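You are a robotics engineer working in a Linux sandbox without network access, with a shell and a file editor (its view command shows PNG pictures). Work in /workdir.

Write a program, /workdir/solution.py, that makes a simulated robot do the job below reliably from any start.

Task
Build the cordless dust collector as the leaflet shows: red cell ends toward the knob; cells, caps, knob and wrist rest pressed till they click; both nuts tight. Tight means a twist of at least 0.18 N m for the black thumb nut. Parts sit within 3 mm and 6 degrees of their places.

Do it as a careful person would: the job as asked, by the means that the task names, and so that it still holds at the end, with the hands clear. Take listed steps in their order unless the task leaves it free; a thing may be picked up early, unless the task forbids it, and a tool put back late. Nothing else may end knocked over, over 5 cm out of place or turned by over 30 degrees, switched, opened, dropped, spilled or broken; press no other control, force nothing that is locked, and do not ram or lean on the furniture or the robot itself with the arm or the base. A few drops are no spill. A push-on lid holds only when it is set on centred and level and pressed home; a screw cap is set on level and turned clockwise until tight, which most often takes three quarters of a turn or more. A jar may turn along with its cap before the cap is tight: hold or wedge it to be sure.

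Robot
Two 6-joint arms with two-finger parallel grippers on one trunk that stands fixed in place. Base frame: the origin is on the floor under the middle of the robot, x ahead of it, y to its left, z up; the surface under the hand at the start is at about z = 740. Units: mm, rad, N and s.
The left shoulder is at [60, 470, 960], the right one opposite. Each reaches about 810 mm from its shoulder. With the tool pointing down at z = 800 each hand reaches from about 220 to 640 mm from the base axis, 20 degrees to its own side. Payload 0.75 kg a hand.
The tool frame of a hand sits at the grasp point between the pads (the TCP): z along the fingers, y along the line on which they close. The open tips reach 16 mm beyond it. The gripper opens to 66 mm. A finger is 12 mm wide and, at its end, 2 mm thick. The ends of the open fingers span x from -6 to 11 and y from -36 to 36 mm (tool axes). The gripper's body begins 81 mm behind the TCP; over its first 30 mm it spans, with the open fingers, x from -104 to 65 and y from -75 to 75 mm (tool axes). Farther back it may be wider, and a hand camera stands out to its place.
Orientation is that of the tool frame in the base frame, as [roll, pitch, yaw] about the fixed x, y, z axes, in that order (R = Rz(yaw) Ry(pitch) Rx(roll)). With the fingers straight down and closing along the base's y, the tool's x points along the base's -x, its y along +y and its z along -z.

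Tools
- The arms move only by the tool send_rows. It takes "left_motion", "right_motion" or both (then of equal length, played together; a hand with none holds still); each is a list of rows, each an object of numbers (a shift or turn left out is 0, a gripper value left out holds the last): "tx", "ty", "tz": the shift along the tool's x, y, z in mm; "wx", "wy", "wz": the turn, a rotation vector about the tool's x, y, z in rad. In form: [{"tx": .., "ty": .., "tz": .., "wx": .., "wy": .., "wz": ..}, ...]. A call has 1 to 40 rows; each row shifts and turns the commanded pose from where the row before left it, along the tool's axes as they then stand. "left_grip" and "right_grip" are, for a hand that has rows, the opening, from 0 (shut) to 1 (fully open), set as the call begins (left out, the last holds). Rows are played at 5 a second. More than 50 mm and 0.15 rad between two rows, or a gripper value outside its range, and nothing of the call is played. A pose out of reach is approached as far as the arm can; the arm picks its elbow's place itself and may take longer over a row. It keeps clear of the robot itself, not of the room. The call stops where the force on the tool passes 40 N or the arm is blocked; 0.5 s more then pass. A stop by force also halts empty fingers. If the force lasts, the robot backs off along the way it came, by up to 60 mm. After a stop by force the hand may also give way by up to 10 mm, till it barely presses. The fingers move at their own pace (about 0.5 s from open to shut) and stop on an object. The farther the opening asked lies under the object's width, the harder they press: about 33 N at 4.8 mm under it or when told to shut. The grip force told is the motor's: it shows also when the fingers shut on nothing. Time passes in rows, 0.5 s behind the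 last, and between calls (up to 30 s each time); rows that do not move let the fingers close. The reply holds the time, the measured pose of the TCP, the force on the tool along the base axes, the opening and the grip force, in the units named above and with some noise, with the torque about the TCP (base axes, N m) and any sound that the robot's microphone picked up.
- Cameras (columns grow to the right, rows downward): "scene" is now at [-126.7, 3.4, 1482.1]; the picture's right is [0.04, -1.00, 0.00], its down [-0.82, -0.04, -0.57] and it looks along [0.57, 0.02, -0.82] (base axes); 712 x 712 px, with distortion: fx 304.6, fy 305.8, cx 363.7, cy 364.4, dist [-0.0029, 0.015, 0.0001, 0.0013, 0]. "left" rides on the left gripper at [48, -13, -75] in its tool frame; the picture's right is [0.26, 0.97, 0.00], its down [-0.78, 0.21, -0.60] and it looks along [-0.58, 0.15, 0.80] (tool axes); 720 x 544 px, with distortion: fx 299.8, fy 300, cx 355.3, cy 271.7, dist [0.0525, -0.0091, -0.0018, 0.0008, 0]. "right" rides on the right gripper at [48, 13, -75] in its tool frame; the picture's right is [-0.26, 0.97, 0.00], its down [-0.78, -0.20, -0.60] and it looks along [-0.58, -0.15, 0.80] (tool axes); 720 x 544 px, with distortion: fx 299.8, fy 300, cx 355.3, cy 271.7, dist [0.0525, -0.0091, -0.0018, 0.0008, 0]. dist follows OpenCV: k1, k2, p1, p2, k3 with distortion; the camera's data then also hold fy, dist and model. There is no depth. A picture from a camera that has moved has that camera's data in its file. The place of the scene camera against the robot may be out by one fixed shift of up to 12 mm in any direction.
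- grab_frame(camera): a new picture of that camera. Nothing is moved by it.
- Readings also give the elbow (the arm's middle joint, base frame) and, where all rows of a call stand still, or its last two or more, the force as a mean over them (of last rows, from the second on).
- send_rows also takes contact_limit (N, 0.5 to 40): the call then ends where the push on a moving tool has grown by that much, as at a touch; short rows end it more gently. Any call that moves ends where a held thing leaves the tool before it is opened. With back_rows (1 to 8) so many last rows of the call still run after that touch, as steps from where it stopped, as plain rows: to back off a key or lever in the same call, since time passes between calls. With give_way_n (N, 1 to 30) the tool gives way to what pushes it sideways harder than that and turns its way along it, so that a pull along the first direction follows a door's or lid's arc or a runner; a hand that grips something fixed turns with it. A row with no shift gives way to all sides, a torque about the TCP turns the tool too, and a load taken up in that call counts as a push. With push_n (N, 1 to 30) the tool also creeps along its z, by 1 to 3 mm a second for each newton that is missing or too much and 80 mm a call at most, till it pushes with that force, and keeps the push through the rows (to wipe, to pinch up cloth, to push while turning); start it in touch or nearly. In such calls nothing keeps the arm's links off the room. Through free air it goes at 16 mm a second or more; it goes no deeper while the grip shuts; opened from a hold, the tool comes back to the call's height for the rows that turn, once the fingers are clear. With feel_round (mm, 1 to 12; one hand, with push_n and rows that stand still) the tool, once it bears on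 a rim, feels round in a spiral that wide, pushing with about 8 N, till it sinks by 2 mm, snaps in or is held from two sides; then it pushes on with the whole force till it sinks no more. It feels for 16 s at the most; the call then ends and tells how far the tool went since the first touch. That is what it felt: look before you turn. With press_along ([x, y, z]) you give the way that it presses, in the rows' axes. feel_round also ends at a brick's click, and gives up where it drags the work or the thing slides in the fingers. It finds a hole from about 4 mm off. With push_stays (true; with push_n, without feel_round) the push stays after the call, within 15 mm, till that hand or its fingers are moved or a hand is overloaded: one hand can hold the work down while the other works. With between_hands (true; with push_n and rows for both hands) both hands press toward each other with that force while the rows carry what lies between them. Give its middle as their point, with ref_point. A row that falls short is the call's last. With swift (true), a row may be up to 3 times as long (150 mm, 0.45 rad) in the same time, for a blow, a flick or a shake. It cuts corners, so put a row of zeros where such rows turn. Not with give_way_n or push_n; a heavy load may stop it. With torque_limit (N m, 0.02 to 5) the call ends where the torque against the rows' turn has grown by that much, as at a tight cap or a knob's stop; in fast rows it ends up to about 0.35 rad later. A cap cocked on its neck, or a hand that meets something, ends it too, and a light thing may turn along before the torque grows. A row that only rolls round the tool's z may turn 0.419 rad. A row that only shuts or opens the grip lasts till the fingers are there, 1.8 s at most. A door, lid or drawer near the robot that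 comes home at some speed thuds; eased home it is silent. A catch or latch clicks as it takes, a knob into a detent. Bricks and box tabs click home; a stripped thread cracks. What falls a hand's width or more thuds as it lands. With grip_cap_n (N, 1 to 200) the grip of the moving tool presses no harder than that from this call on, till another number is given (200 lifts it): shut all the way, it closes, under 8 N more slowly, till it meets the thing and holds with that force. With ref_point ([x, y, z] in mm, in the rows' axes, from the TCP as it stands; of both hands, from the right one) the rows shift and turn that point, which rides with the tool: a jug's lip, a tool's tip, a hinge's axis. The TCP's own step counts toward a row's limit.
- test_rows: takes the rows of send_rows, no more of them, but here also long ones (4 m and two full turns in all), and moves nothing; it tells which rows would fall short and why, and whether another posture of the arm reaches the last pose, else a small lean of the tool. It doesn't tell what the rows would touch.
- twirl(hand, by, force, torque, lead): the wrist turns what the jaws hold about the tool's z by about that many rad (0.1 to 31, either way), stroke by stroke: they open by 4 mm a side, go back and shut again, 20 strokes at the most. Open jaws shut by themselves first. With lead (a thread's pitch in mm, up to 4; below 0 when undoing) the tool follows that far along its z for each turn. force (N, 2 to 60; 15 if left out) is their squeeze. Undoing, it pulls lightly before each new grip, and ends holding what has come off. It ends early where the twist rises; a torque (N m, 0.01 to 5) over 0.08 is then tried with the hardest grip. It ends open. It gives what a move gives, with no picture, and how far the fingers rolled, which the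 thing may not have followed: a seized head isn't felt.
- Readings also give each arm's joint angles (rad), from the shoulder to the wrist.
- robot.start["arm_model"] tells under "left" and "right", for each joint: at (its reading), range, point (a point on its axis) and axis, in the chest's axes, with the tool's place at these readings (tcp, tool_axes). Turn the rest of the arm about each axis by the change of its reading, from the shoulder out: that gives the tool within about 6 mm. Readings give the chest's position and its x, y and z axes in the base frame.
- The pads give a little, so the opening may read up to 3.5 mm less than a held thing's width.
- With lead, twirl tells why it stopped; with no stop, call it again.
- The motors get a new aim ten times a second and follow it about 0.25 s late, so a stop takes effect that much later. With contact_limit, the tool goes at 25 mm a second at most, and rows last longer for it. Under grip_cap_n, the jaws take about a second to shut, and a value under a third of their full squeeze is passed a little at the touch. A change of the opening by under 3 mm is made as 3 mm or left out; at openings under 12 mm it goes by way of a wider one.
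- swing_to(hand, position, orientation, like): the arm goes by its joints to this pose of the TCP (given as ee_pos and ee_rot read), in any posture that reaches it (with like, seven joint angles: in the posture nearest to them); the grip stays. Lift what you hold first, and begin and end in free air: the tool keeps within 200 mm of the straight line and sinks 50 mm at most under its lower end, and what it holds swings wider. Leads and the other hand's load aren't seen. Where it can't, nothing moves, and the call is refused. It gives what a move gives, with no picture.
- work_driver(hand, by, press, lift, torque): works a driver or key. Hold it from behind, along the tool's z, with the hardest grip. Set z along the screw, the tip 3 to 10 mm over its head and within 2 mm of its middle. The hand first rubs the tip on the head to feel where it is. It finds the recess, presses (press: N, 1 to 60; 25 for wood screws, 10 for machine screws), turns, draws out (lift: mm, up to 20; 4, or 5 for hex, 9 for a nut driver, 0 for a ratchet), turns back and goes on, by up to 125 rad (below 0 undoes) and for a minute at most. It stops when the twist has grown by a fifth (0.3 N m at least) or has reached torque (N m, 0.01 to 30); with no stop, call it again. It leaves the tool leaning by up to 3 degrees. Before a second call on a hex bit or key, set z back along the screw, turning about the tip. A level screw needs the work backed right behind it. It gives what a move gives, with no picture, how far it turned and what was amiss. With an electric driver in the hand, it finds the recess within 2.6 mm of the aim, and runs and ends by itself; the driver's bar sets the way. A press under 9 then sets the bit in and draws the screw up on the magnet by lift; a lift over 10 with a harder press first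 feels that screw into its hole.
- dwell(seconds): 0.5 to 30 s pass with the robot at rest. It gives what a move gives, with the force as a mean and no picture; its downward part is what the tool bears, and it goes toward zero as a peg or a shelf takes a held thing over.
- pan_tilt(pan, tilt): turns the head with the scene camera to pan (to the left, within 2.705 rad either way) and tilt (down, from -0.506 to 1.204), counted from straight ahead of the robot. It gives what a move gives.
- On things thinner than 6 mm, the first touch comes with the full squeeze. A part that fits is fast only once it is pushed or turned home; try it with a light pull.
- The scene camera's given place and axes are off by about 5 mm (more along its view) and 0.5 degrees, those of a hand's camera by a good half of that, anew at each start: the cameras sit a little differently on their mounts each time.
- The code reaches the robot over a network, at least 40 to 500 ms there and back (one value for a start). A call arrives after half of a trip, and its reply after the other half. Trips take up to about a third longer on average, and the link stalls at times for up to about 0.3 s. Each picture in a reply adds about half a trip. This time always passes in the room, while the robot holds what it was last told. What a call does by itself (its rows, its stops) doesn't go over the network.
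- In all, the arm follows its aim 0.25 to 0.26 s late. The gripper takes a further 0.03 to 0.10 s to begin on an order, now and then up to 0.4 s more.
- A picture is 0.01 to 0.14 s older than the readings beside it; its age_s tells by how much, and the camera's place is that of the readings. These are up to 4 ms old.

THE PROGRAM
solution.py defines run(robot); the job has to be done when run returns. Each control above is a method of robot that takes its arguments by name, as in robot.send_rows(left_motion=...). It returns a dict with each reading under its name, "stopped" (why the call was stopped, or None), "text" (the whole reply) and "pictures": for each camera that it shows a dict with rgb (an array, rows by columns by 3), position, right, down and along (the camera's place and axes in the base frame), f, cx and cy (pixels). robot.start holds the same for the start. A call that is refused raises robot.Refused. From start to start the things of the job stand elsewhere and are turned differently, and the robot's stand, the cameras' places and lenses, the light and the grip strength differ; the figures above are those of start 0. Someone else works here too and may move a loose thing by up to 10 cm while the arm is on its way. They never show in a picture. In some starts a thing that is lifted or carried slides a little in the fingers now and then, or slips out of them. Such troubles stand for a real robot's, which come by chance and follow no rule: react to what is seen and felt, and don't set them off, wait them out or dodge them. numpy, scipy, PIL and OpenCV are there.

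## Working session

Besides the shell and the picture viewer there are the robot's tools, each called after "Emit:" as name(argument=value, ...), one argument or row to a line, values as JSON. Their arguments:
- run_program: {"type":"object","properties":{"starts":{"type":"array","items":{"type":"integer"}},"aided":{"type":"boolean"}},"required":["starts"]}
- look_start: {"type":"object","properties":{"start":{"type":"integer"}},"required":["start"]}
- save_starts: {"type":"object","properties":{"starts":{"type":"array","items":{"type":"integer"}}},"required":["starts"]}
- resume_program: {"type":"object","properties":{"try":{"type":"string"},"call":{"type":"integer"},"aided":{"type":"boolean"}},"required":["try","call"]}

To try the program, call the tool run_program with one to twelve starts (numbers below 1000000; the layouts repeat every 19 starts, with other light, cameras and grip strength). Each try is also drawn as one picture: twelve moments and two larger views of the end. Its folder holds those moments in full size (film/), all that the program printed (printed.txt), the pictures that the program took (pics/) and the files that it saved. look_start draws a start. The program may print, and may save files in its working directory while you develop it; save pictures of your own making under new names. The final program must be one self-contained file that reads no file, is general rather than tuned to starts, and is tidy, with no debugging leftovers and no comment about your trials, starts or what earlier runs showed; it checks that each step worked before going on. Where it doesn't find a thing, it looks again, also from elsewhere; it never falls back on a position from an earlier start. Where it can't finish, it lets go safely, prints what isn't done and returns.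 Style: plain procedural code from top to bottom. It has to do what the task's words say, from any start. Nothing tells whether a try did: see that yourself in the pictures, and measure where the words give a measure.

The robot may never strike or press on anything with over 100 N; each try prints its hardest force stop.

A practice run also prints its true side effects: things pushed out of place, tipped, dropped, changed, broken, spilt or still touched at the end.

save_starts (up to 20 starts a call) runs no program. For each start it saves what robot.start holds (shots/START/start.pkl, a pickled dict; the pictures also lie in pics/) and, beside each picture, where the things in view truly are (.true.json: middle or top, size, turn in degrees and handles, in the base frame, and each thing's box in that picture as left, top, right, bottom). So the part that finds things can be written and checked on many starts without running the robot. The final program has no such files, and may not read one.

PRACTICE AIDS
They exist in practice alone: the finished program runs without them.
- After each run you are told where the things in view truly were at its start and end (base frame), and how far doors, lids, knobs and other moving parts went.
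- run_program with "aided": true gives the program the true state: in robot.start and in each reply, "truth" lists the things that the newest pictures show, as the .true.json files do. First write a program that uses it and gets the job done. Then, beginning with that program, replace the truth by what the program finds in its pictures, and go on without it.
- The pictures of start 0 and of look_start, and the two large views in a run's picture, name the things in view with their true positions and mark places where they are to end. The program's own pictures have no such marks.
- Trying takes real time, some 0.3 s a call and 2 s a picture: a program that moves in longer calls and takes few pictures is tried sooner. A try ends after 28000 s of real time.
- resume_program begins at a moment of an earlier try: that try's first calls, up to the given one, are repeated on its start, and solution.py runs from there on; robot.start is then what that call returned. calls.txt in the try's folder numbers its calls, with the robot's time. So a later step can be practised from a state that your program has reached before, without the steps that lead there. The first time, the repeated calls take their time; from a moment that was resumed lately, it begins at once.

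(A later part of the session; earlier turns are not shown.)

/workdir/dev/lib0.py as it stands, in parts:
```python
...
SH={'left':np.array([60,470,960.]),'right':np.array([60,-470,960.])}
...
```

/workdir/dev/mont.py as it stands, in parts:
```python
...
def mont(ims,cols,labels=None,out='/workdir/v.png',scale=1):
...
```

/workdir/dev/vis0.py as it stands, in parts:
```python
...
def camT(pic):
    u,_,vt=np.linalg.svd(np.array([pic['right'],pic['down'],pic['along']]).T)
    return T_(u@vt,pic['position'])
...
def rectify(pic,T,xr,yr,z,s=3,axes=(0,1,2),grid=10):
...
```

```bash
cd /workdir; cat dev/fing.py dev/cal0.py; ls start0/pics shots/0/pics; cat shots/0/pics/*scene*.true.json | head -c 5000
```

```text
from vis0 import *
np.set_printoptions(suppress=True,linewidth=160,precision=2)
data=[];Cn={h:[] for h in SH}
for s in range(19):
    d=pickle.load(open(f'../shots/{s}/start.pkl','rb'))
    for h in SH:
        p,R=pose(d,h);Cn[h].append(lg(inv(T_(R,p))@camT(d['pictures'][h])));data.append((h,d['pictures'][h],66.,len(data)))
for l in pickle.load(open('../runs/005_start0/log.pkl','rb')):
    o=l['state'][l['h']+'_opening']
    if 25<o<60: data.append((l['h'],l['pic'],o,int(l['h']=='right')))
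np.set_printoptions(precision=4)
for h in SH: print(h,np.mean(Cn[h],0),np.std(Cn[h],0))
np.set_printoptions(precision=2)
C0={h:ex(np.mean(Cn[h],0)) for h in SH}
V=np.array([[-2.5,0,16],[8.5,0,16],[8.5,2,16],[-16,5,-50],[18,19,-32]])
SEG=[(0,3,14,.03,.9),(0,1,6,.2,.8),(2,4,14,.03,.6)]
def pts(V,o):
    P=[];Q=[]
    for s in(1,-1):
        W=(V+[0,o/2,0])*[1,s,1]
        for a,b,n,t0,t1 in SEG:
            t=np.linspace(t0,t1,n)[:,None];P.append(W[a]+(W[b]-W[a])*t);Q.append(W[a]+(W[b]-W[a])*(t+.01))
    return np.vstack(P),np.vstack(Q)
SIGN=np.array([sg*s for s in(1,-1) for (a,b,n,_,_),sg in zip(SEG,(-1,1,1)) for i in range(n)])
def nrm(pic,T,P,Q):
    uv=proj(pic,ap(inv(T),P));t=proj(pic,ap(inv(T),Q))-uv;n=np.c_[t[:,1],-t[:,0]]/np.linalg.norm(t,axis=1)[:,None]*SIGN[:,None]
    return uv,n
def gray(pic,s): return cv2.GaussianBlur(pic['rgb'].astype(np.float32).max(2),(0,0),s)
M=np.zeros((38,6))
def Tc(h,m): return T_(None,m[:3])@C0[h]@ex(np.r_[0,0,0,m[3:]])
for h,pic,o,k in data[:38]:
    P,Q=pts(V,o);uv,n=nrm(pic,C0[h],P,Q);g=gray(pic,1.5);a=np.arange(-9,9.1,.75);G=np.array(np.meshgrid(a,a,a)).reshape(3,-1).T
    u=proj(pic,(P[None]-G[:,None]-C0[h][:3,3])@C0[h][:3,:3]).astype(np.float32);n=n.astype(np.float32)*4
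    a_,b_=cv2.remap(g,u+n,None,1),cv2.remap(g,u-n,None,1)
    M[k,:3]=G[np.clip(a_-b_,0,60).mean(1).argmax()]
for w in(14,10,6,4,3,2,2):
    obs=[]
    for h,pic,o,k in data:
        P,Q=pts(V,o);uv,n=nrm(pic,Tc(h,M[k]),P,Q);s=np.arange(-w-1,w+1.01,.25);X=(uv[:,None]+n[:,None]*s[None,:,None]).astype(np.float32)
        v=cv2.remap(gray(pic,.6),X,None,cv2.INTER_CUBIC);d=v[:,8:]-v[:,:-8];j=d.argmax(1);obs.append((uv+n*s[4:-4][j][:,None],n,d.max(1)>30))
    def un(x):
        V2=V.copy();V2[0,0]+=x[0];V2[1,0]+=x[1];V2[2,0]+=x[1];V2[2,1]+=x[2];V2[3,:2]+=x[3:5];V2[4,:2]+=x[5:7];V2[:3,2]+=x[7]
        return V2,M+x[8:].reshape(-1,6)
    def f(x):
        V2,M2=un(x);r=[]
        for (h,pic,o,k),(q,n,ok) in zip(data,obs): r.append(((proj(pic,ap(inv(Tc(h,M2[k])),pts(V2,o)[0]))-q)*n).sum(1)*ok)
        return np.r_[np.concatenate(r),(M2/[12,12,12,.02,.02,.02]).ravel()]
    x=np.zeros(8+38*6)
    for it in range(3):
        r=f(x);J=np.zeros((len(r),len(x)))
        for i in range(8): J[:,i]=(f(x+np.eye(len(x))[i]*1e-3)-r)/1e-3
        own=np.r_[np.repeat([d[3] for d in data],68),np.repeat(np.arange(38),6)]
        for c in range(6):
            dx=np.zeros(len(x));dx[8+c::6]=1e-4;J[np.arange(len(r)),8+own*6+c]=(f(x+dx)-r)/1e-4
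        wt=1/(1+(r/(w/4))**2);wt[-228:]=1;x-=np.linalg.solve(J.T@(J*wt[:,None])+1e-3*np.eye(len(x)),J.T@(wt*r))
    V,M=un(x);print(w,np.median(abs(r[:-228])),(abs(r[:-228])<1).mean())
print(V);print(M.mean(0),M[:,:3].std(0),np.degrees(M[:,3:].std(0)),M[:2])
ims=[]
for h,pic,o,k in [data[i] for i in(0,7,12,39)]:
    im=pic['rgb'].copy()
    for u in proj(pic,ap(inv(Tc(h,M[k])),pts(V,o)[0])): cv2.circle(im,tuple(np.round(u).astype(int)),1,(0,255,0),-1)
    ims.append(im[130:500,80:680])
mont(ims,2)
from ba0 import *
np.set_printoptions(suppress=True,linewidth=160)
G,Ts=pickle.load(open('Ts2.pkl','rb'))
h='left';J=[0,1,3,4,5,6]
def reading(l): 
    return T_(pose(l['state'],h)[1],pose(l['state'],h)[0])
Cs=np.array([lg(inv(reading(L[i]))@camT(L[i]['pic'])) for i in Ts]);print(Cs.mean(0),Cs.std(0))
C0=ex(Cs.mean(0))
def run(mode,verbose=False):
    def f(x):
        Bx=T_(Rz(np.radians(-88)+x[2]/57.3),[431+x[0],62+x[1],760]);r=[]
        for i in Ts:
            q=np.array(L[i]['state'][h+'_joint angles']);q2=q.copy();q2[J]+=x[3:9]/57.3
            p,R=fk(h,q);rad=np.hypot(*(p-SH[h])[:2])
            if mode>=1:
                q2[1]+=x[15]*(rad/500-1)/57.3;q2[3]+=x[16]*(np.sin(q[1]+q[3])-1)/57.3;q2[5]+=x[17]*np.hypot(*R[:2,2])*np.sign(q[5])/57.3
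            p,R=fk(h,q2);T=T_(R,p)@C0@ex(x[9:15]*[1,1,1,1/57.3,1/57.3,1/57.3])
            d=lg(inv(Bx@Ts[i]@inv(C0))@T@inv(C0));r.append(np.r_[d[:3],d[3:]*57.3*3])
        return np.r_[np.ravel(r),x[:3]/.3,x[3:9]/5,x[9:12]/3,x[12:15]/.4,x[15:]/5]
    r=least_squares(f,np.zeros(18));e=r.fun[:6*len(Ts)].reshape(-1,6)/[1,1,1,3,3,3]
    print('base',r.x[:3].round(2),'joints',r.x[3:9].round(2),'cam',r.x[9:15].round(2),'sag',r.x[15:].round(2),'rms',e.std(0).round(2))
    if verbose: print(np.c_[list(Ts),e.round(2)])
run(0);run(1,True)
for i in Ts:
    Bx=T_(Rz(np.radians(-88)),[431,62,760]);T=Bx@Ts[i]@inv(C0);Tr=reading(L[i])
    print(i,np.round(L[i]['state'][h+'_joint angles'],2),(T[:3,3]-Tr[:3,3]).round(1),np.degrees(lg(inv(Tr)@T)[3:]).round(1),np.degrees(ik(h,T[:3,3],T[:3,:3])-L[i]['state'][h+'_joint angles'])[J].round(1))
shots/0/pics:
000_left.json
000_left.png
000_left.true.json
000_right.json
000_right.png
000_right.true.json
000_scene.json
000_scene.png
000_scene.true.json

start0/pics:
000_left.json
000_left.png
000_right.json
000_right.png
000_scene.json
000_scene.png
{"time_s": 0.0, "things": [{"name": "collector base", "centre": [431.0, 62.0, 793.0], "size": [290.0, 180.0, 107.0], "yaw": -88.0, "tilt": 0, "foot_top_z": [740.0, 847.0], "box": [303, 319, 405, 379]}, {"name": "fan rotor", "centre": [539.0, -160.0, 753.0], "size": [60.0, 62.0, 18.0], "yaw": -90.0, "tilt": 0, "foot_top_z": [744.0, 762.0], "box": [417, 322, 435, 336]}, {"name": "fan rotor", "centre": [538.0, -248.0, 753.0], "size": [60.0, 62.0, 18.0], "yaw": -90.0, "tilt": 0, "foot_top_z": [744.0, 762.0], "box": [444, 322, 463, 337]}, {"name": "fan rotor", "centre": [538.0, -336.0, 753.0], "size": [60.0, 62.0, 18.0], "yaw": -90.0, "tilt": 0, "foot_top_z": [744.0, 762.0], "box": [472, 323, 492, 339]}, {"name":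 "fan housing", "centre": [543.0, 372.0, 780.0], "size": [244.0, 85.0, 72.0], "yaw": -88.0, "tilt": 0, "foot_top_z": [744.0, 816.0], "box": [214, 297, 302, 333]}, {"name": "pleated filter", "centre": [431.0, 368.0, 764.0], "size": [204.0, 75.0, 24.0], "yaw": -88.0, "tilt": 0, "foot_top_z": [752.0, 776.0], "box": [217, 336, 290, 359]}, {"name": "collector grille", "centre": [323.0, 365.0, 760.0], "size": [244.0, 85.0, 17.0], "yaw": -88.0, "tilt": 0, "foot_top_z": [752.0, 769.0], "box": [199, 365, 291, 392]}, {"name": "rotor cap", "centre": [464.0, -140.0, 751.0], "size": [18.0, 18.0, 14.0], "yaw": -90.0, "tilt": 0, "foot_top_z": [744.0, 758.0], "box": [418, 343, 424, 350]}, {"name": "rotor cap", "centre": [464.0, -183.0, 751.0], "size": [18.0, 18.0, 14.0], "yaw": -90.0, "tilt": 0, "foot_top_z": [744.0, 758.0], "box": [432, 343, 438, 351]}, {"name": "rotor cap", "centre": [464.0, -226.0, 751.0], "size": [18.0, 18.0, 14.0], "yaw": -90.0, "tilt": 0, "foot_top_z": [744.0, 758.0], "box": [446, 344, 453, 351]}, {"name": "battery cell", "centre": [392.0, -160.0, 757.0], "size": [65.0, 18.0, 18.0], "yaw": -90.0, "tilt": 3, "foot_top_z": [747.0, 766.0], "box": [418, 361, 441, 368]}, {"name": "battery cell", "centre": [392.0, -248.0, 757.0], "size": [65.0, 18.0, 18.0], "yaw": -90.0, "tilt": 4, "foot_top_z": [747.0, 767.0], "box": [448, 362, 472, 369]}, {"name": "battery cell", "centre": [459.0, -413.0, 749.0], "size": [65.0, 18.0, 18.0], "yaw": 8.0, "tilt": 0, "foot_top_z": [740.0, 758.0], "box": [504, 341, 519, 361]}, {"name": "black thumb nut", "centre": [366.0, -366.0, 751.0], "size": [26.0, 26.0, 14.0], "yaw": -24.0, "tilt": 0, "foot_top_z": [744.0, 758.0], "box": [497, 371, 509, 381]}, {"name": "black thumb nut", "centre": [463.0, -313.0, 751.0], "size": [26.0, 26.0, 14.0], "yaw":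 -90.0, "tilt": 0, "foot_top_z": [744.0, 758.0], "box": [473, 343, 484, 353]}, {"name": "wrist rest", "centre": [303.0, -247.0, 767.0], "size": [244.0, 56.0, 46.0], "yaw": -90.0, "tilt": 0, "foot_top_z": [744.0, 790.0], "box": [418, 376, 514, 406]}]}
```

View /workdir/start0/pics/000_scene.png

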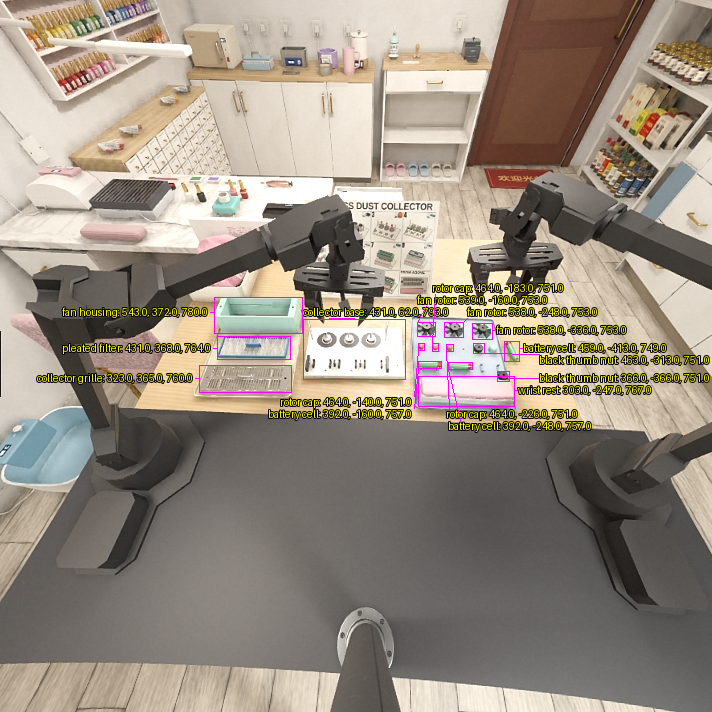

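```bash
cd /workdir; cat dev/mont.py; python3 dev/mont.py runs/004_start0 "range(21,33)" 3 0.75
```

```text
import sys,pickle,cv2,numpy as np
def mont(ims,cols,labels=None,out='/workdir/v.png',scale=1):
    ims=[cv2.resize(i,None,fx=scale,fy=scale,interpolation=cv2.INTER_CUBIC if scale>1 else cv2.INTER_AREA) if scale!=1 else i.copy() for i in ims]
    H=max(i.shape[0] for i in ims);W=max(i.shape[1] for i in ims)
    rows=(len(ims)+cols-1)//cols
    M=np.zeros((rows*H,cols*W,3),np.uint8)
    for k,i in enumerate(ims):
        i=np.ascontiguousarray(i)
        if labels is not None: cv2.putText(i,str(labels[k]),(5,22),0,0.7,(255,255,0),2)
        M[k//cols*H:k//cols*H+i.shape[0],k%cols*W:k%cols*W+i.shape[1]]=i
    cv2.imwrite(out,M[...,::-1])
if __name__=='__main__':
    L=pickle.load(open(sys.argv[1]+'/log.pkl','rb'));idx=eval(sys.argv[2])
    mont([L[i]['pic']['rgb'] for i in idx],int(sys.argv[3]),list(idx),scale=float(sys.argv[4]) if len(sys.argv)>4 else 1)
```

View /workdir/v.png

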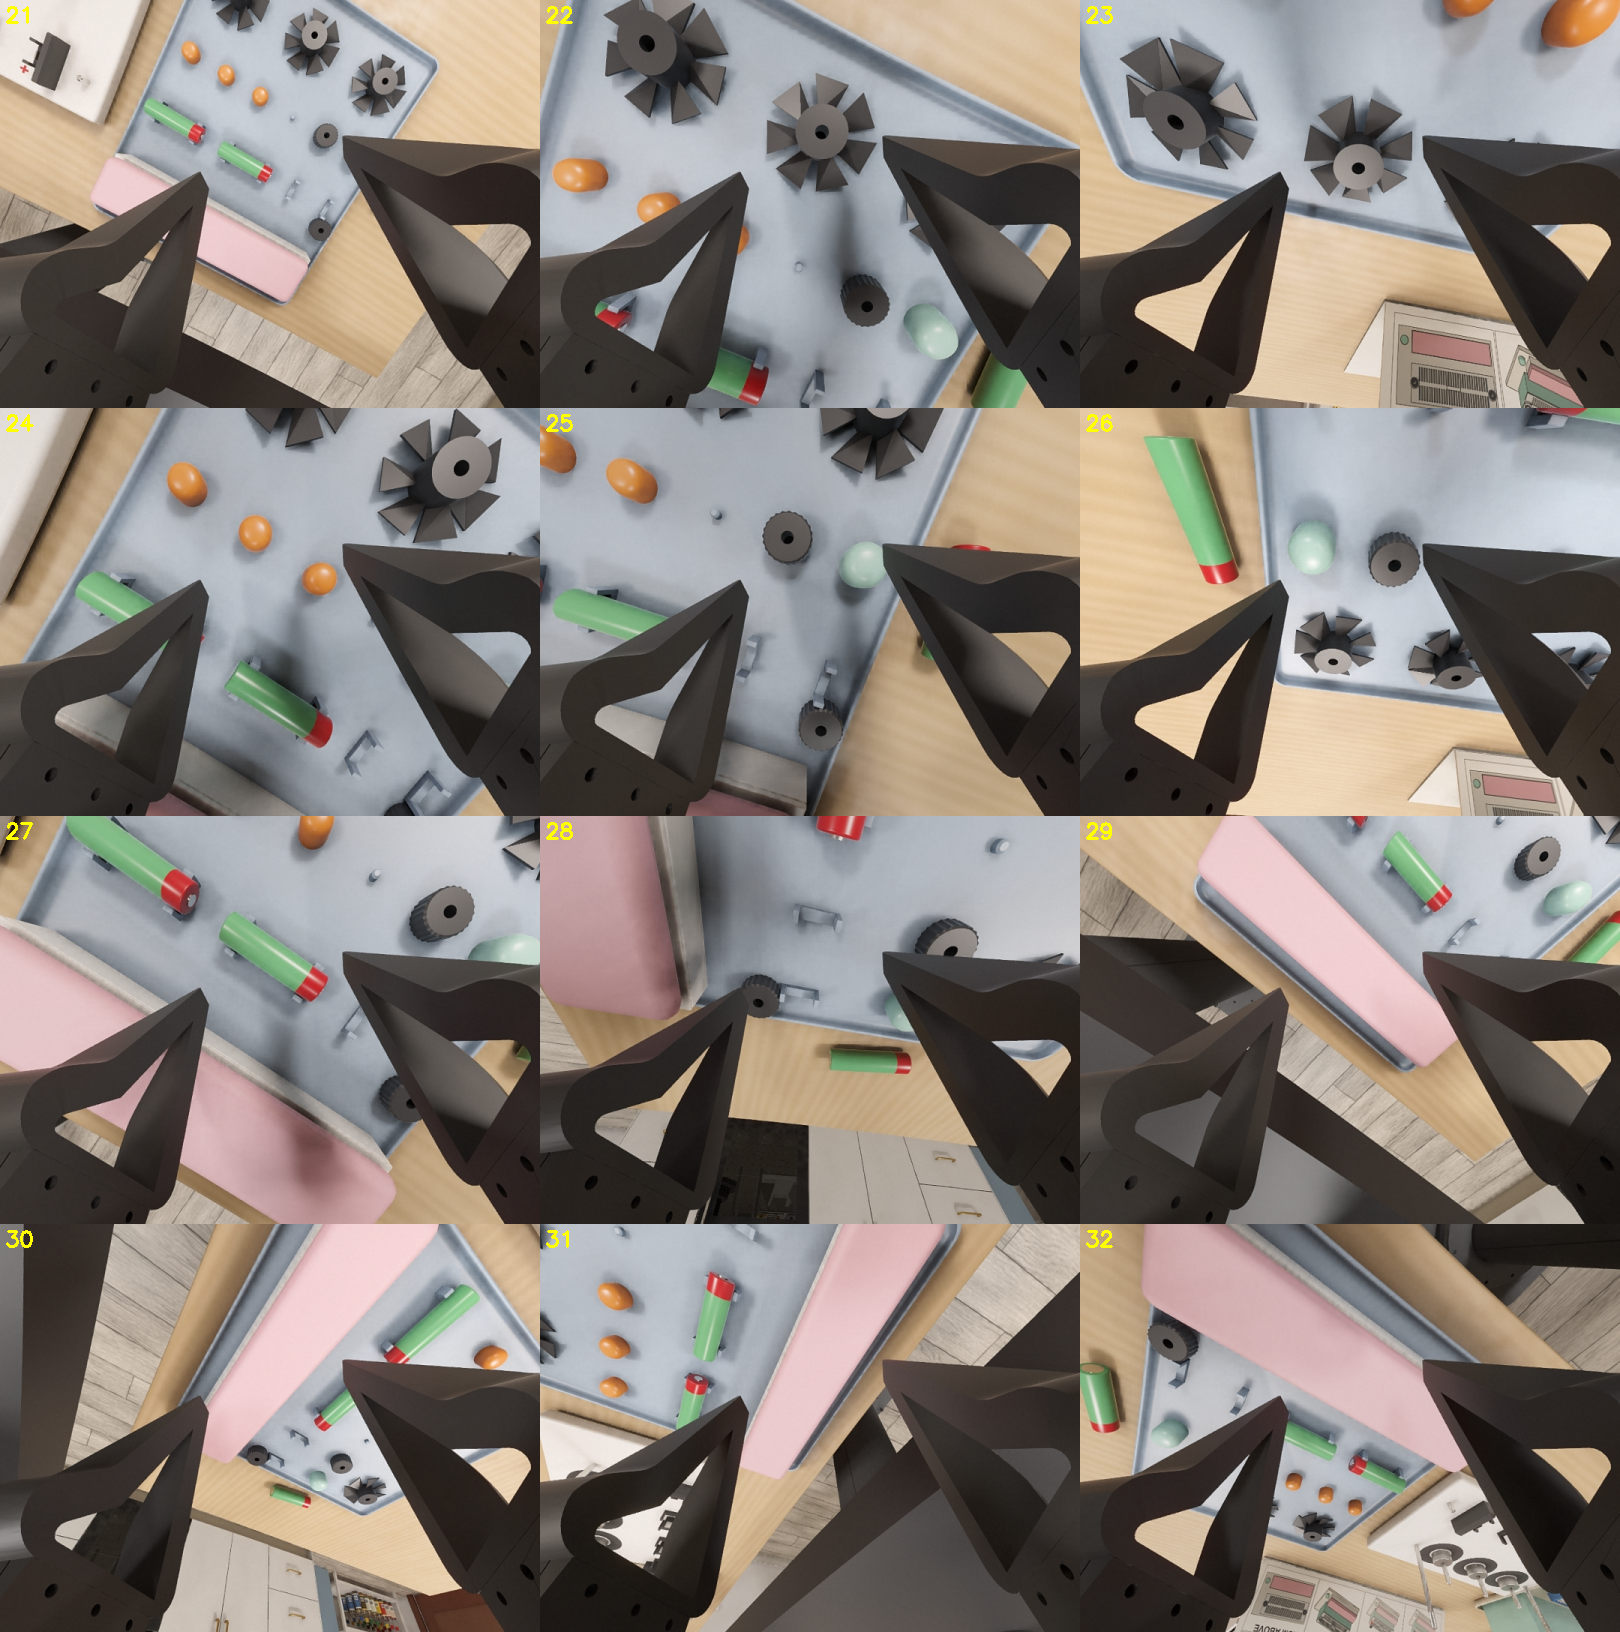

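```bash
cd /workdir; python3 dev/mont.py runs/004_start0 "[0,3,6,9,12,14,15,16,17,18,19,20]" 3 0.75
```

```text
(no output)
```

View /workdir/v.png

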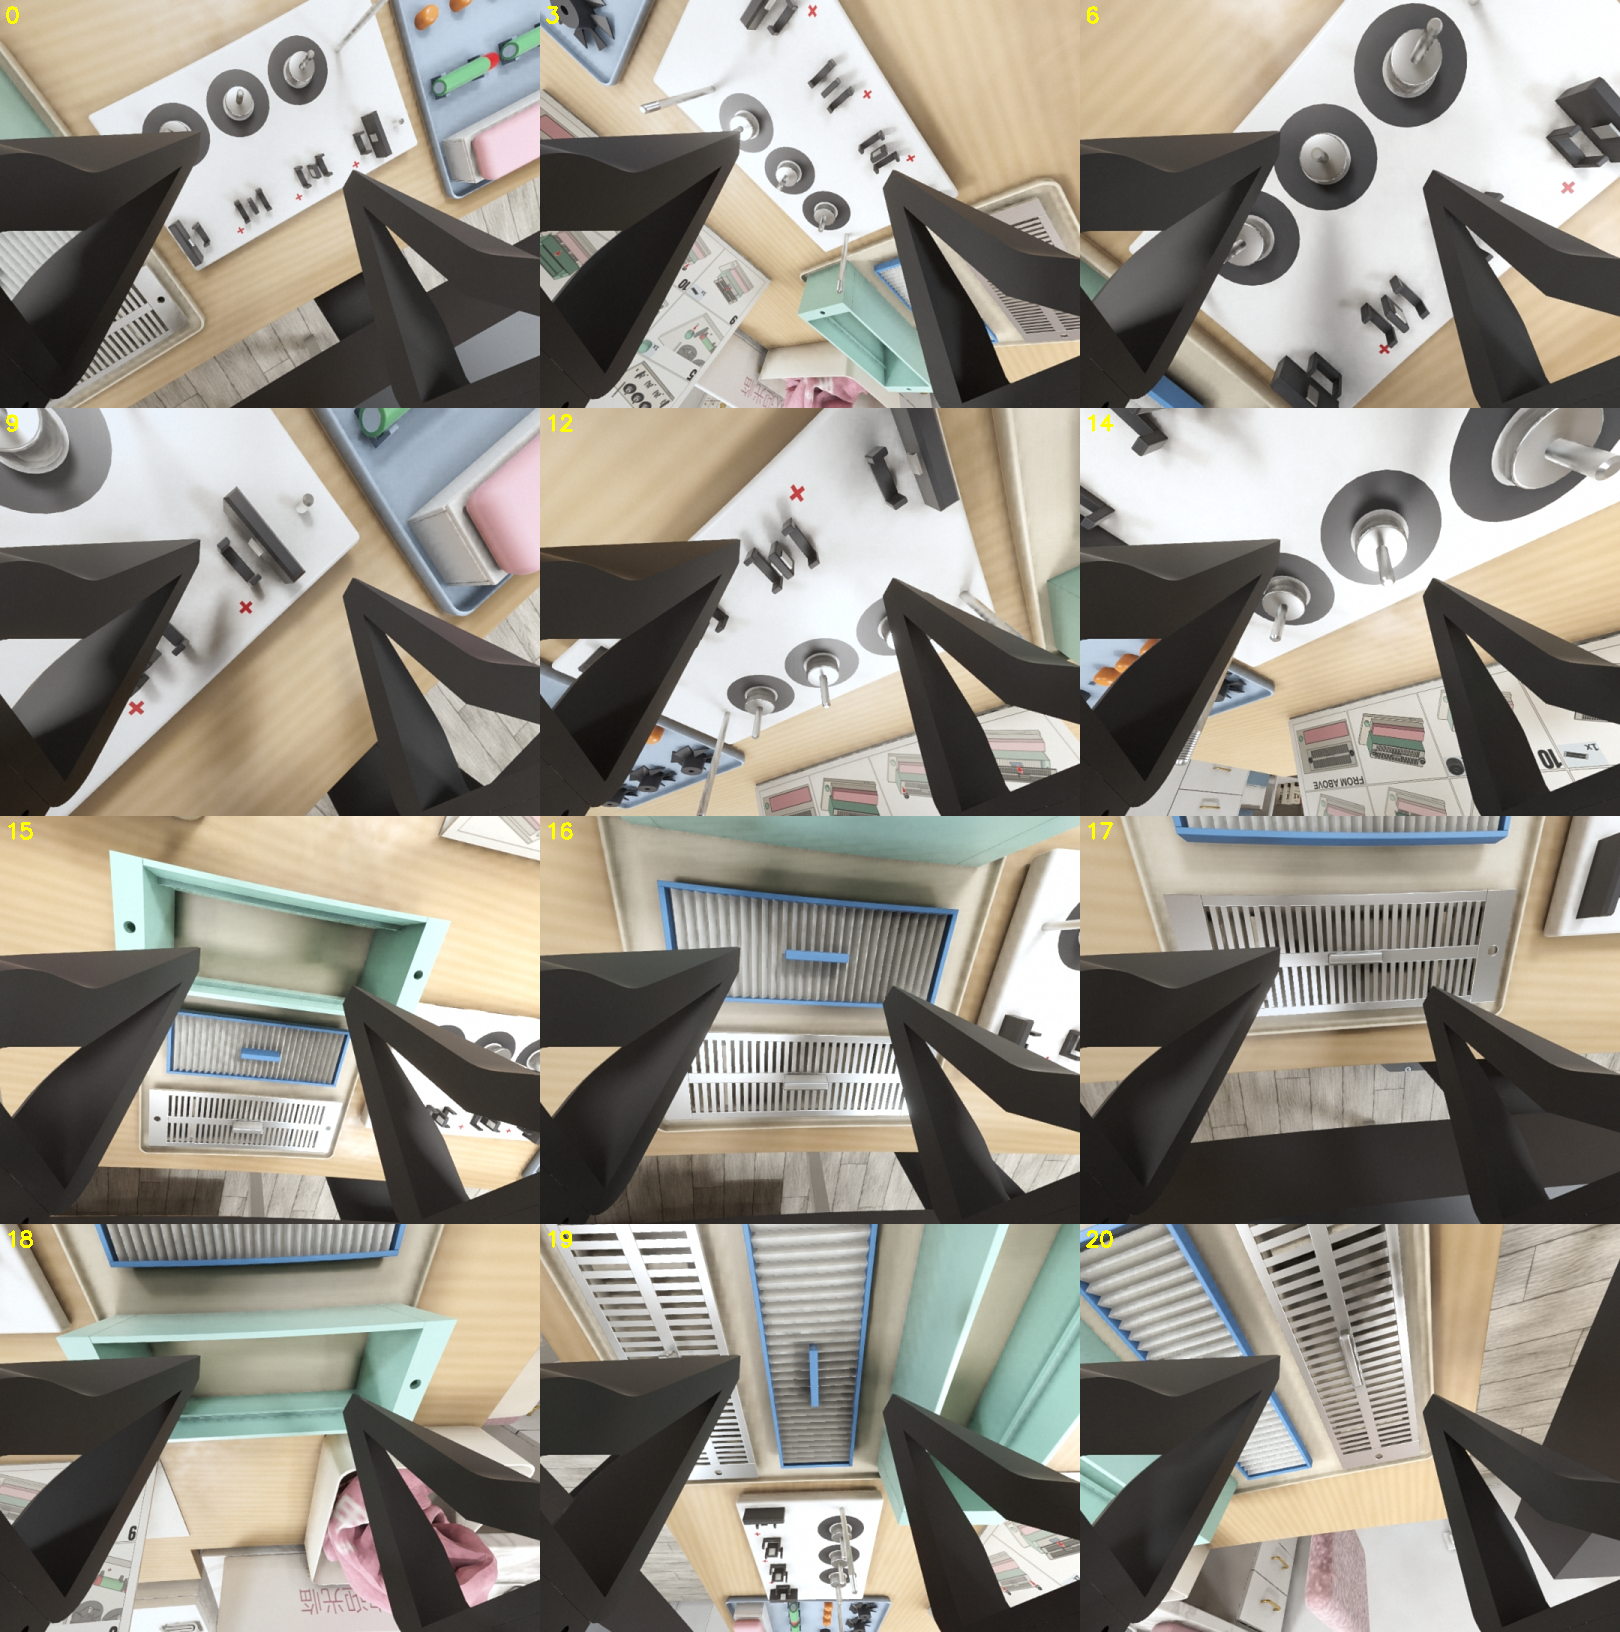

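```bash
cd /workdir; cat > dev/lay.py <<'E'
import json,glob,numpy as np
def things(s):
    out=[]
    for c in('scene','left','right'):
        for t in json.load(open(f'/workdir/shots/{s}/pics/000_{c}.true.json'))['things']:
            if not any(u['name']==t['name'] and u['centre']==t['centre'] for u in out): out.append(t)
    return out
AB={'collector base':'B','fan rotor':'R','fan housing':'H','pleated filter':'F','collector grille':'G','rotor cap':'c','battery cell':'C','black thumb nut':'N','wrist rest':'W','speed knob':'K'}
if __name__=='__main__':
  for s in range(19):
    T=things(s);o=''
    for a in 'BHFGWRCcNK':
        for t in T:
            if AB.get(t['name'])==a:
                c=t['centre'];o+=f" {a}{c[0]:.0f},{c[1]:.0f}"+(f"@{t['yaw']:.0f}" if a in'BHFGWC' else '')+(f"t{t['tilt']}" if t['tilt']>4 else '')+('T' if t['foot_top_z'][0]<742 and a!='B' else '')
    print(s,o,[t['name'] for t in T if t['name'] not in AB])
E
python3 dev/lay.py
```

```text
0  B431,62@-88 H543,372@-88 F431,368@-88 G323,365@-88 W303,-247@-90 R539,-160 R538,-248 R538,-336 C392,-160@-90 C392,-248@-90 C459,-413@8T c464,-140 c464,-183 c464,-226 N366,-366 N463,-313 []
1  B473,14@-6 H588,303@-87 F476,298@-87 G368,293@-87 W363,-305@-91 R599,-219 R598,-307 R597,-395 C452,-218@-91 C451,-306@-91 C450,-394@-91 c524,-198 c524,-242 c523,-285 N501,-421 N534,-361 []
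2  B425,92@-174 H536,365@-88 F424,361@-88 G316,356@-88 W312,-260@-90 R515,-86T R547,-259 R547,-347 C400,-172@-90 C400,-260@-90 C400,-348@-90 c472,-152 c472,-195 c472,-238 N472,-282 N472,-325 []
3  B414,76@5 H545,338@-90 F433,338@-90 G325,338@-90 W312,-260@-90 R607,-77T R644,-281T R547,-347 C400,-172@-90 C400,-260@-90 C497,-437@-25T c472,-152 c472,-195 c472,-238 N427,-340 N370,-337 []
4  B464,-9@-169 H592,260@-90 F480,260@-90 G372,260@-90 W362,-360@-90 R616,-185T R696,-333T R597,-447 C450,-272@-90 C450,-360@-90 C450,-448@-90 c522,-252 c522,-295 c522,-338 N522,-382 N491,-518T []
5  B479,121@7 H602,405@-91 F490,406@-91 G382,408@-91 W362,-210@-90 R588,-147 R695,-209T R597,-297 C450,-122@-90 C451,-210@-90 C429,-305@-135t34T c522,-102 c522,-145 c522,-188 N514,-252 N581,-367T []
6  B488,145@-86 H593,449@-92 F481,453@-92 G373,457@-92 W362,-160@-90 R694,-142T R597,-159 R597,-247 C450,-72@-90 C450,-160@-90 C451,-248@-90 c522,-52 c522,-95 c522,-138 N522,-181 N522,-225 []
7  B450,-49@-89 H603,264@-89 F491,262@-89 G383,260@-89 W376,-349@-92 R613,-266 R611,-354 R608,-442 C467,-263@-92 C464,-351@-92 C434,-517@178T c539,-245 c538,-288 c536,-331 N535,-375 N510,-425 []
8  B424,141@-163 H538,447@-92 F426,451@-92 G318,455@-92 W312,-160@-90 R643,-118T R547,-159 R547,-247 C400,-72@-90 C400,-160@-90 C400,-248@-90 c472,-52 c472,-95 c472,-138 N472,-182 N472,-225 []
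9  B460,1@-175 H591,286@-96 F479,298@-96 G372,310@-96 W352,-304@-88 R691,-335T R587,-296 R590,-384 C438,-213@-88 C440,-301@-88 C443,-389@-88 c509,-191 c510,-234 c511,-277 N513,-321 N514,-364 []
10  B533,-11@-1 H652,250@-94 F540,258@-94 G433,265@-94 W412,-360@-90 R746,-387T R649,-306 R647,-447 C500,-272@-90 C500,-360@-90 C500,-448@-90 c572,-252 c572,-295 c572,-338 N572,-382 N549,-438 []
11  B485,38@91 H646,374@-85 F541,315@87 G426,357@-85 W412,-260@-90 R647,-171 R647,-259 R647,-347 C500,-172@-90 C500,-260@-90 C511,-357@-35t47T c572,-152 c572,-195 c572,-238 N572,-282 N609,-419T []
12  B442,-28@4 H599,316@-89 F487,313@-89 G379,310@-89 W362,-310@-90 R700,-345T R597,-309 R597,-397 C450,-222@-90 C450,-310@-90 C450,-398@-90 c522,-202 c522,-245 c522,-288 N513,-358 N393,-469T []
13  B450,100@-90 H548,413@-87 F436,406@-87 G328,400@-87 W312,-210@-90 R648,-253T R562,-111 R547,-297 C400,-122@-90 C401,-210@-90 C401,-298@-90 c472,-102 c472,-145 c472,-188 N358,-368T N504,-366T []
14  B413,42@-91 H550,355@-90 F438,355@-90 G330,355@-90 W312,-260@-90 R648,-200T R547,-259 R547,-347 C400,-172@-90 C401,-260@-90 C401,-348@-90 c472,-152 c472,-195 c472,-238 N472,-281 N483,-312 []
15  B435,-57@-90 H535,278@-85 F424,269@-85 G316,260@-85 W308,-356@-89 R542,-266 R543,-354 R544,-442 C395,-268@-89 C396,-356@-89 C397,-444@-89 c467,-247 c467,-290 c468,-333 N468,-377 N468,-420 []
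16  B443,-7@-93 H535,299@-94 F416,286@-91 G316,313@-94 W312,-310@-90 R547,-221 R547,-309 R547,-397 C400,-222@-90 C400,-310@-90 C400,-398@-90 c472,-202 c472,-245 c472,-288 N472,-332 N442,-381 []
17  B447,83@-24 H537,379@-94 F425,387@-94 G318,396@-94 W312,-210@-90 R642,-182T R547,-209 R547,-297 C400,-122@-90 C400,-210@-90 C400,-298@-90 c472,-102 c472,-145 c472,-188 N429,-370T N472,-275 []
18  B455,-8@90 H596,312@-89 F484,309@-89 G376,307@-89 W362,-310@-90 R652,-143T R697,-294T R597,-397 C450,-222@-90 C450,-310@-90 C450,-398@-90 c522,-202 c522,-245 c522,-288 N575,-465T N490,-347 []
```

```bash
cd /workdir/dev; cat > lay2.py <<'E'
from lay import *
SL,SR=np.array([60,470]),np.array([60,-470])
for s in range(19):
    T=things(s);b=[t for t in T if t['name']=='collector base'][0];a=np.radians(b['yaw']);R=np.array([[np.cos(a),-np.sin(a)],[np.sin(a),np.cos(a)]])
    def d(x,y):
        p=np.array(b['centre'][:2])+R@[x,y];return f"{np.linalg.norm(p-SL):.0f}/{np.linalg.norm(p-SR):.0f}"
    print(s,b['yaw'],'stud',d(-132,40.7),d(96,40.7),'shaft',*[d(-18+69*k,40.7) for k in(-1,0,1)],'cell',*[d(-18+75*k,-54.7) for k in(-1,0,1)],'knob',d(127.5,-54.7))
E
python3 lay2.py
```

```text
0 -88.0 stud 491/780 652/603 shaft 519/743 566/688 617/635 cell 446/697 503/633 565/570 knob 626/515
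1 -6.0 stud 493/610 666/726 shaft 524/628 575/661 629/699 cell 591/540 640/581 694/628 knob 748/677
2 -174.0 stud 644/733 509/580 shaft 613/699 569/651 530/607 cell 550/772 496/724 447/681 knob 409/646
3 5.0 stud 426/615 564/744 shaft 447/636 486/673 532/714 cell 528/552 565/597 608/647 knob 654/699
4 -169.0 stud 733/702 624/513 shaft 707/662 671/604 641/548 cell 633/720 589/661 552/606 knob 524/559
5 7.0 stud 431/677 590/820 shaft 457/702 504/744 554/789 cell 532/622 575/672 624/727 knob 675/781
6 -86.0 stud 497/879 633/706 shaft 519/843 558/789 602/738 cell 436/794 485/731 540/671 knob 595/617
7 -89.0 stud 577/700 751/541 shaft 608/666 660/615 714/569 cell 542/612 603/551 668/495 knob 730/447
8 -163.0 stud 600/791 487/614 shaft 573/754 535/698 504/646 cell 503/817 455/762 415/710 knob 387/666
9 -175.0 stud 731/694 603/522 shaft 702/657 660/604 623/553 cell 635/723 584/670 539/621 knob 503/580
10 -1.0 stud 556/607 721/757 shaft 585/633 633/677 686/724 cell 655/555 702/608 754/665 knob 805/722
11 91.0 stud 684/539 510/714 shaft 647/571 593/622 541/677 cell 712/636 657/687 608/741 knob 566/796
12 4.0 stud 528/534 655/682 shaft 548/559 584/602 625/649 cell 631/481 665/533 705/591 knob 747/648
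13 -90.0 stud 492/824 635/640 shaft 515/786 556/729 602/674 cell 435/743 486/677 543/613 knob 600/555
14 -91.0 stud 495/755 655/571 shaft 522/717 569/660 620/605 cell 449/676 506/609 568/544 knob 629/486
15 -90.0 stud 573/685 749/523 shaft 605/650 657/599 712/551 cell 539/599 601/537 666/479 knob 729/429
16 -93.0 stud 553/733 711/555 shaft 581/695 627/640 677/588 cell 506/651 563/585 623/523 knob 682/467
17 -24.0 stud 410/703 627/738 shaft 452/705 517/712 583/726 cell 487/609 553/618 621/636 knob 686/660
18 90.0 stud 705/484 521/661 shaft 667/516 610/568 555/623 cell 727/582 670/632 616/687 knob 570/741
```

```bash
cd /workdir/dev; cat id1.py; python3 id1.py 2>&1 | tail -40; sed -n '/^def run/,$p' ../solution.py; python3 - <<'E'
import pickle,numpy as np
for s in range(0,19,3):
    d=pickle.load(open(f'/workdir/shots/{s}/start.pkl','rb'));print(s,d['chest position'],d['chest axes'][0],d['head pan, tilt'],np.round(d['pictures']['scene']['position'],0),d['left_ee_pos'],d['right_ee_pos'])
print(d.keys(), d['pictures']['left'].keys())
E
```

```text
from vis0 import *
np.set_printoptions(suppress=True,linewidth=160,precision=2)
J6=[0,1,3,4,5,6]
def jac(h,q):
    p,R=fk(h,q);J=[]
    for j in J6:
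        d=np.zeros(7);d[j]=1e-5;p2,R2=fk(h,q+d);J.append(np.r_[(p2-p)/1000,Rot.from_matrix(R2@R.T).as_rotvec()]/1e-5)
    return np.array(J).T
for s in(0,2,6):
  D=pickle.load(open(f'../runs/006_start{s}/D.pkl','rb'))
  for h in SH:
    d=[x for x in D if x['h']==h and abs(x['c']-x['q']).max()<.1]
    q=np.array([x['q'] for x in d]);e=(q-np.array([x['c'] for x in d]))[:,J6];mv=(q-np.array([x['qb'] for x in d]))[:,J6]
    Js=np.array([jac(h,x['q']) for x in d]);F=np.array([x['F'] for x in d]);M=np.array([x['M'] for x in d])
    a2=q[:,1]+.196;a3=q[:,1]+q[:,3];a5=a3+q[:,5]
    def f(x,mode):
        sag=np.zeros_like(e);sag[:,4]=x[8]*np.sin(a5);sag[:,2]=x[7]*np.sin(a3);sag[:,1]=x[6]*np.sin(a2)+x[9]*np.sin(a3)
        tau=(e-sag/1000)*x[:6]
        r=[]
        for J,t,f_ in zip(Js,tau,F):
            if mode==0: w=np.linalg.solve(J.T,t)[:3]
            if mode==1: w=np.linalg.lstsq(J[:3].T,t,rcond=None)[0]
            r.append(w-f_)
        return np.ravel(r)
    for mode in(0,1):
        r=least_squares(f,np.r_[43,265,227,10,37,10,10,10,1,10.],args=(mode,));print(s,h,mode,r.x,r.fun.std().round(2))
0 left 0 [ 26.18 103.58  66.43 -76.81 -89.96   9.17  10.34   8.47   1.42  10.07] 2.14
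0 left 1 [  29.97  129.18  196.56   66.02  178.02 -894.27   12.19   12.86    9.35   12.18] 2.38
0 right 0 [ 10.12  94.71  97.43 205.09 -89.86  24.15   5.56   9.41   4.94  11.31] 1.72
0 right 1 [   21.87   116.81   279.05    10.97   104.78 -2421.72    13.62    11.08    15.09     7.17] 2.23
2 left 0 [ 33.22  98.73  92.94 -67.55 -83.72  16.08  11.02   9.    -9.28   9.58] 1.91
2 left 1 [  46.42  135.62  260.22    0.73  142.18 1825.59   10.28   11.91   -5.85   11.75] 2.23
2 right 0 [  8.55 126.21  77.57  75.15 -91.1   13.13  16.8    7.86   4.92   6.77] 2.09
2 right 1 [  23.14  149.97  218.85    1.43  174.52 -395.67   18.76   10.09    7.23    6.4 ] 2.55
6 left 0 [ 36.84 108.48  75.46 -52.   -82.93  12.36   9.6    8.83  16.52   7.71] 1.82
6 left 1 [ 40.65 133.67 236.57  58.69 194.72 966.37  23.8   13.74  24.02   3.49] 1.92
6 right 0 [  38.94  100.49   81.48  -89.11 -106.17   12.84   16.41    9.64    9.5     4.77] 1.88
6 right 1 [  52.26  122.33  227.82   19.97  181.54 -618.2    21.3    11.58    9.62    2.68] 2.16
def run(robot):
    begin(robot)
    rng=np.random.default_rng(1)
    import io,contextlib
    with contextlib.redirect_stdout(io.StringIO()):
      for h in('left','right'):
        o='right' if h=='left' else 'left'
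        swing(robot,o,[300,-380*SG[o],1000],DOWN)
        for p,t in(([330,330,890],0),([450,300,890],0),([400,100,890],0),([420,30,890],.2),([540,130,900],.4),([300,100,900],0)):
            p=np.array(p,float)*[1,-SG[h],1];q0=ik(h,p,toolR(h,p,t,0));q0[4]=rng.uniform(-.2,.2);q0[6]=rng.uniform(-2,2)
            swing(robot,h,*fk(h,q0))
            for i in range(8):
                q=q0+rng.choice([-1,1],7)*np.array([.03,.025,0,.025,.04,.04,.06])*rng.uniform(.7,1,7)
                jgo(robot,h,*fk(h,q),'')
    if abs(robot.start['left_ee_pos'][0]-280.7)<1:
        swing(robot,'right',[300,-380,1000],DOWN)
        for roll in(0,np.pi/2):
            swing(robot,'left',[350,130,900],DOWN@Rz(roll))
            p=np.array([370,-90,940.]);swing(robot,'right',p,toolR('right',p,0.75,0)@Rz(0))
            snap(robot,'right');snap(robot,'scene')
            p=np.array([350,-60,900.]);swing(robot,'right',p,Rz(np.pi/2)@Ry(np.pi-0.6))
            snap(robot,'right')
            swing(robot,'right',[300,-300,1000],DOWN)
    pickle.dump(D,open('D.pkl','wb'))
    end()
0 [0.1, -0.1, 960.0] [1.0, 0.0004, 0.0] [0.044, 0.969] [-127.    3. 1482.] [280.7, 71.2, 1059.7] [343.4, -238.2, 1062.7]
3 [0.1, -0.0, 960.1] [1.0, 0.0, 0.0] [-0.017, 0.826] [-117.   -2. 1494.] [287.3, 32.8, 1040.6] [324.0, -264.6, 1080.4]
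6 [-0.1, -0.1, 959.9] [1.0, 0.0004, 0.0] [0.208, 0.887] [-123.   18. 1489.] [333.2, 118.8, 1027.6] [315.0, -160.0, 1084.8]
9 [0.1, -0.1, 960.0] [1.0, 0.0, 0.0] [-0.061, 1.0] [-129.   -5. 1480.] [284.3, 48.2, 1036.8] [418.0, -402.4, 1022.9]
12 [0.1, 0.1, 960.1] [1.0, 0.0, 0.0] [-0.054, 1.063] [-134.   -4. 1475.] [351.8, 2.3, 953.8] [320.4, -269.1, 1086.7]
15 [0.0, -0.1, 960.2] [1.0, 0.0, 0.0] [-0.066, 0.862] [-120.   -6. 1491.] [351.2, -11.5, 952.1] [288.1, -361.6, 1013.5]
18 [0.0, -0.0, 959.9] [1.0, 0.0, 0.0] [0.052, 0.822] [-117.    5. 1495.] [350.7, 30.5, 955.1] [393.1, -425.7, 989.0]
dict_keys(['stopped', 'text', 'clock', 'left_ee_pos', 'left_ee_rot', 'left_wrist_force', 'left_ft_torque', 'left_opening', 'left_finger_force', 'left_joint angles', 'left_elbow', 'right_ee_pos', 'right_ee_rot', 'right_wrist_force', 'right_ft_torque', 'right_opening', 'right_finger_force', 'right_joint angles', 'right_elbow', 'chest position', 'chest axes', 'head pan, tilt', 'pictures', 'arm_model']) dict_keys(['position', 'right', 'down', 'along', 'f', 'cx', 'cy', 'fy', 'dist', 'model', 'age_s', 'rgb'])
```

```bash
cd /workdir/dev; cat > id2.py <<'E'
from vis0 import *
np.set_printoptions(suppress=True,linewidth=160,precision=2)
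J6=[0,1,3,4,5,6]
A=[]
for s in(0,2,6):
  D=pickle.load(open(f'../runs/006_start{s}/D.pkl','rb'))
  for h in SH:
    d=[x for x in D if x['h']==h and abs(x['c']-x['q']).max()<.1]
    A+=d
q=np.array([x['q'] for x in A]);e=(q-np.array([x['c'] for x in A]))[:,J6]*1000;mv=(q-np.array([x['qb'] for x in A]))[:,J6]*1000
a2=q[:,1]+.196;a3=q[:,1]+q[:,3];a5=a3+q[:,5]
for j in range(6):
    k=abs(mv[:,j])>12;s=np.sign(mv[:,j])
    X={1:[-s,np.sin(a2),np.sin(a3),-s*np.sin(a2),np.ones(len(s))],2:[-s,np.sin(a3),-s*np.sin(a3),np.ones(len(s))],4:[-s,np.sin(a5),np.ones(len(s))]}.get(j,[-s,np.ones(len(s))])
    X=np.array(X).T[k];c=np.linalg.lstsq(X,e[k,j],rcond=None)[0];print(j,k.sum(),c,(X@c-e[k,j]).std().round(2),mv[k,j].std().round())
print(np.sin(a2).min(),np.sin(a2).max(),np.sin(a3).min())
E
python3 id2.py; python3 -c "
import pickle
d=pickle.load(open('/workdir/shots/0/start.pkl','rb'));print(d['text'][:1500])"
```

```text
0 161 [3.01 0.3 ] 2.53 43.0
1 111 [ 7.36 20.22 -9.27  8.5  15.12] 2.88 22.0
2 174 [ 18.42  18.62 -11.7   -7.3 ] 4.77 28.0
3 168 [ 4.09 -0.69] 2.92 56.0
4 181 [3.74 0.98 0.85] 4.39 56.0
5 192 [ 6.67 -0.92] 3.9 80.0
0.18296350546797457 0.7980185293963895 0.7898673396383494
clock: 0.0
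left_ee_pos: [280.7, 71.2, 1059.7]
left_ee_rot: [3.122, -0.011, 3.14]
left_wrist_force: [0.2, 0.3, 0.4]
left_ft_torque: [0.01, -0.01, 0.03]
left_opening: 66.0
left_finger_force: 0.1
left_joint angles: [1.065, 0.367, 0.0, 1.07, 0.002, 1.728, 1.061]
left_elbow: [139.0, 327.9, 1218.9]
right_ee_pos: [343.4, -238.2, 1062.7]
right_ee_rot: [-3.129, -0.016, -3.138]
right_wrist_force: [0.1, 0.0, -0.5]
right_ft_torque: [-0.04, 0.0, 0.0]
right_opening: 66.0
right_finger_force: 0.0
right_joint angles: [0.686, 0.035, 0.0, 1.518, 0.0, 1.607, 0.681]
right_elbow: [114.9, -426.1, 1258.0]
chest position: [0.1, -0.1, 960.0]
chest axes: [[1.0, 0.0004, 0.0], [-0.0004, 1.0, 0.0], [0.0, 0.0, 1.0]]
head pan, tilt: [0.044, 0.969]
```

```bash
cd /workdir/dev; python3 - <<'E'
from vis0 import *
ims=[];idx=[3,6,8,10,12,18]
for s in idx:
    d=pickle.load(open(f'/workdir/shots/{s}/start.pkl','rb'));p=d['pictures']['scene']
    im=rectify(p,camT(p),(-650,700),(200,1000),745,s=.55,axes=(1,0,2),grid=100);ims.append(im[:,::-1] if 0 else im)
mont(ims,2,idx)
E
```

```text
(no output)
```

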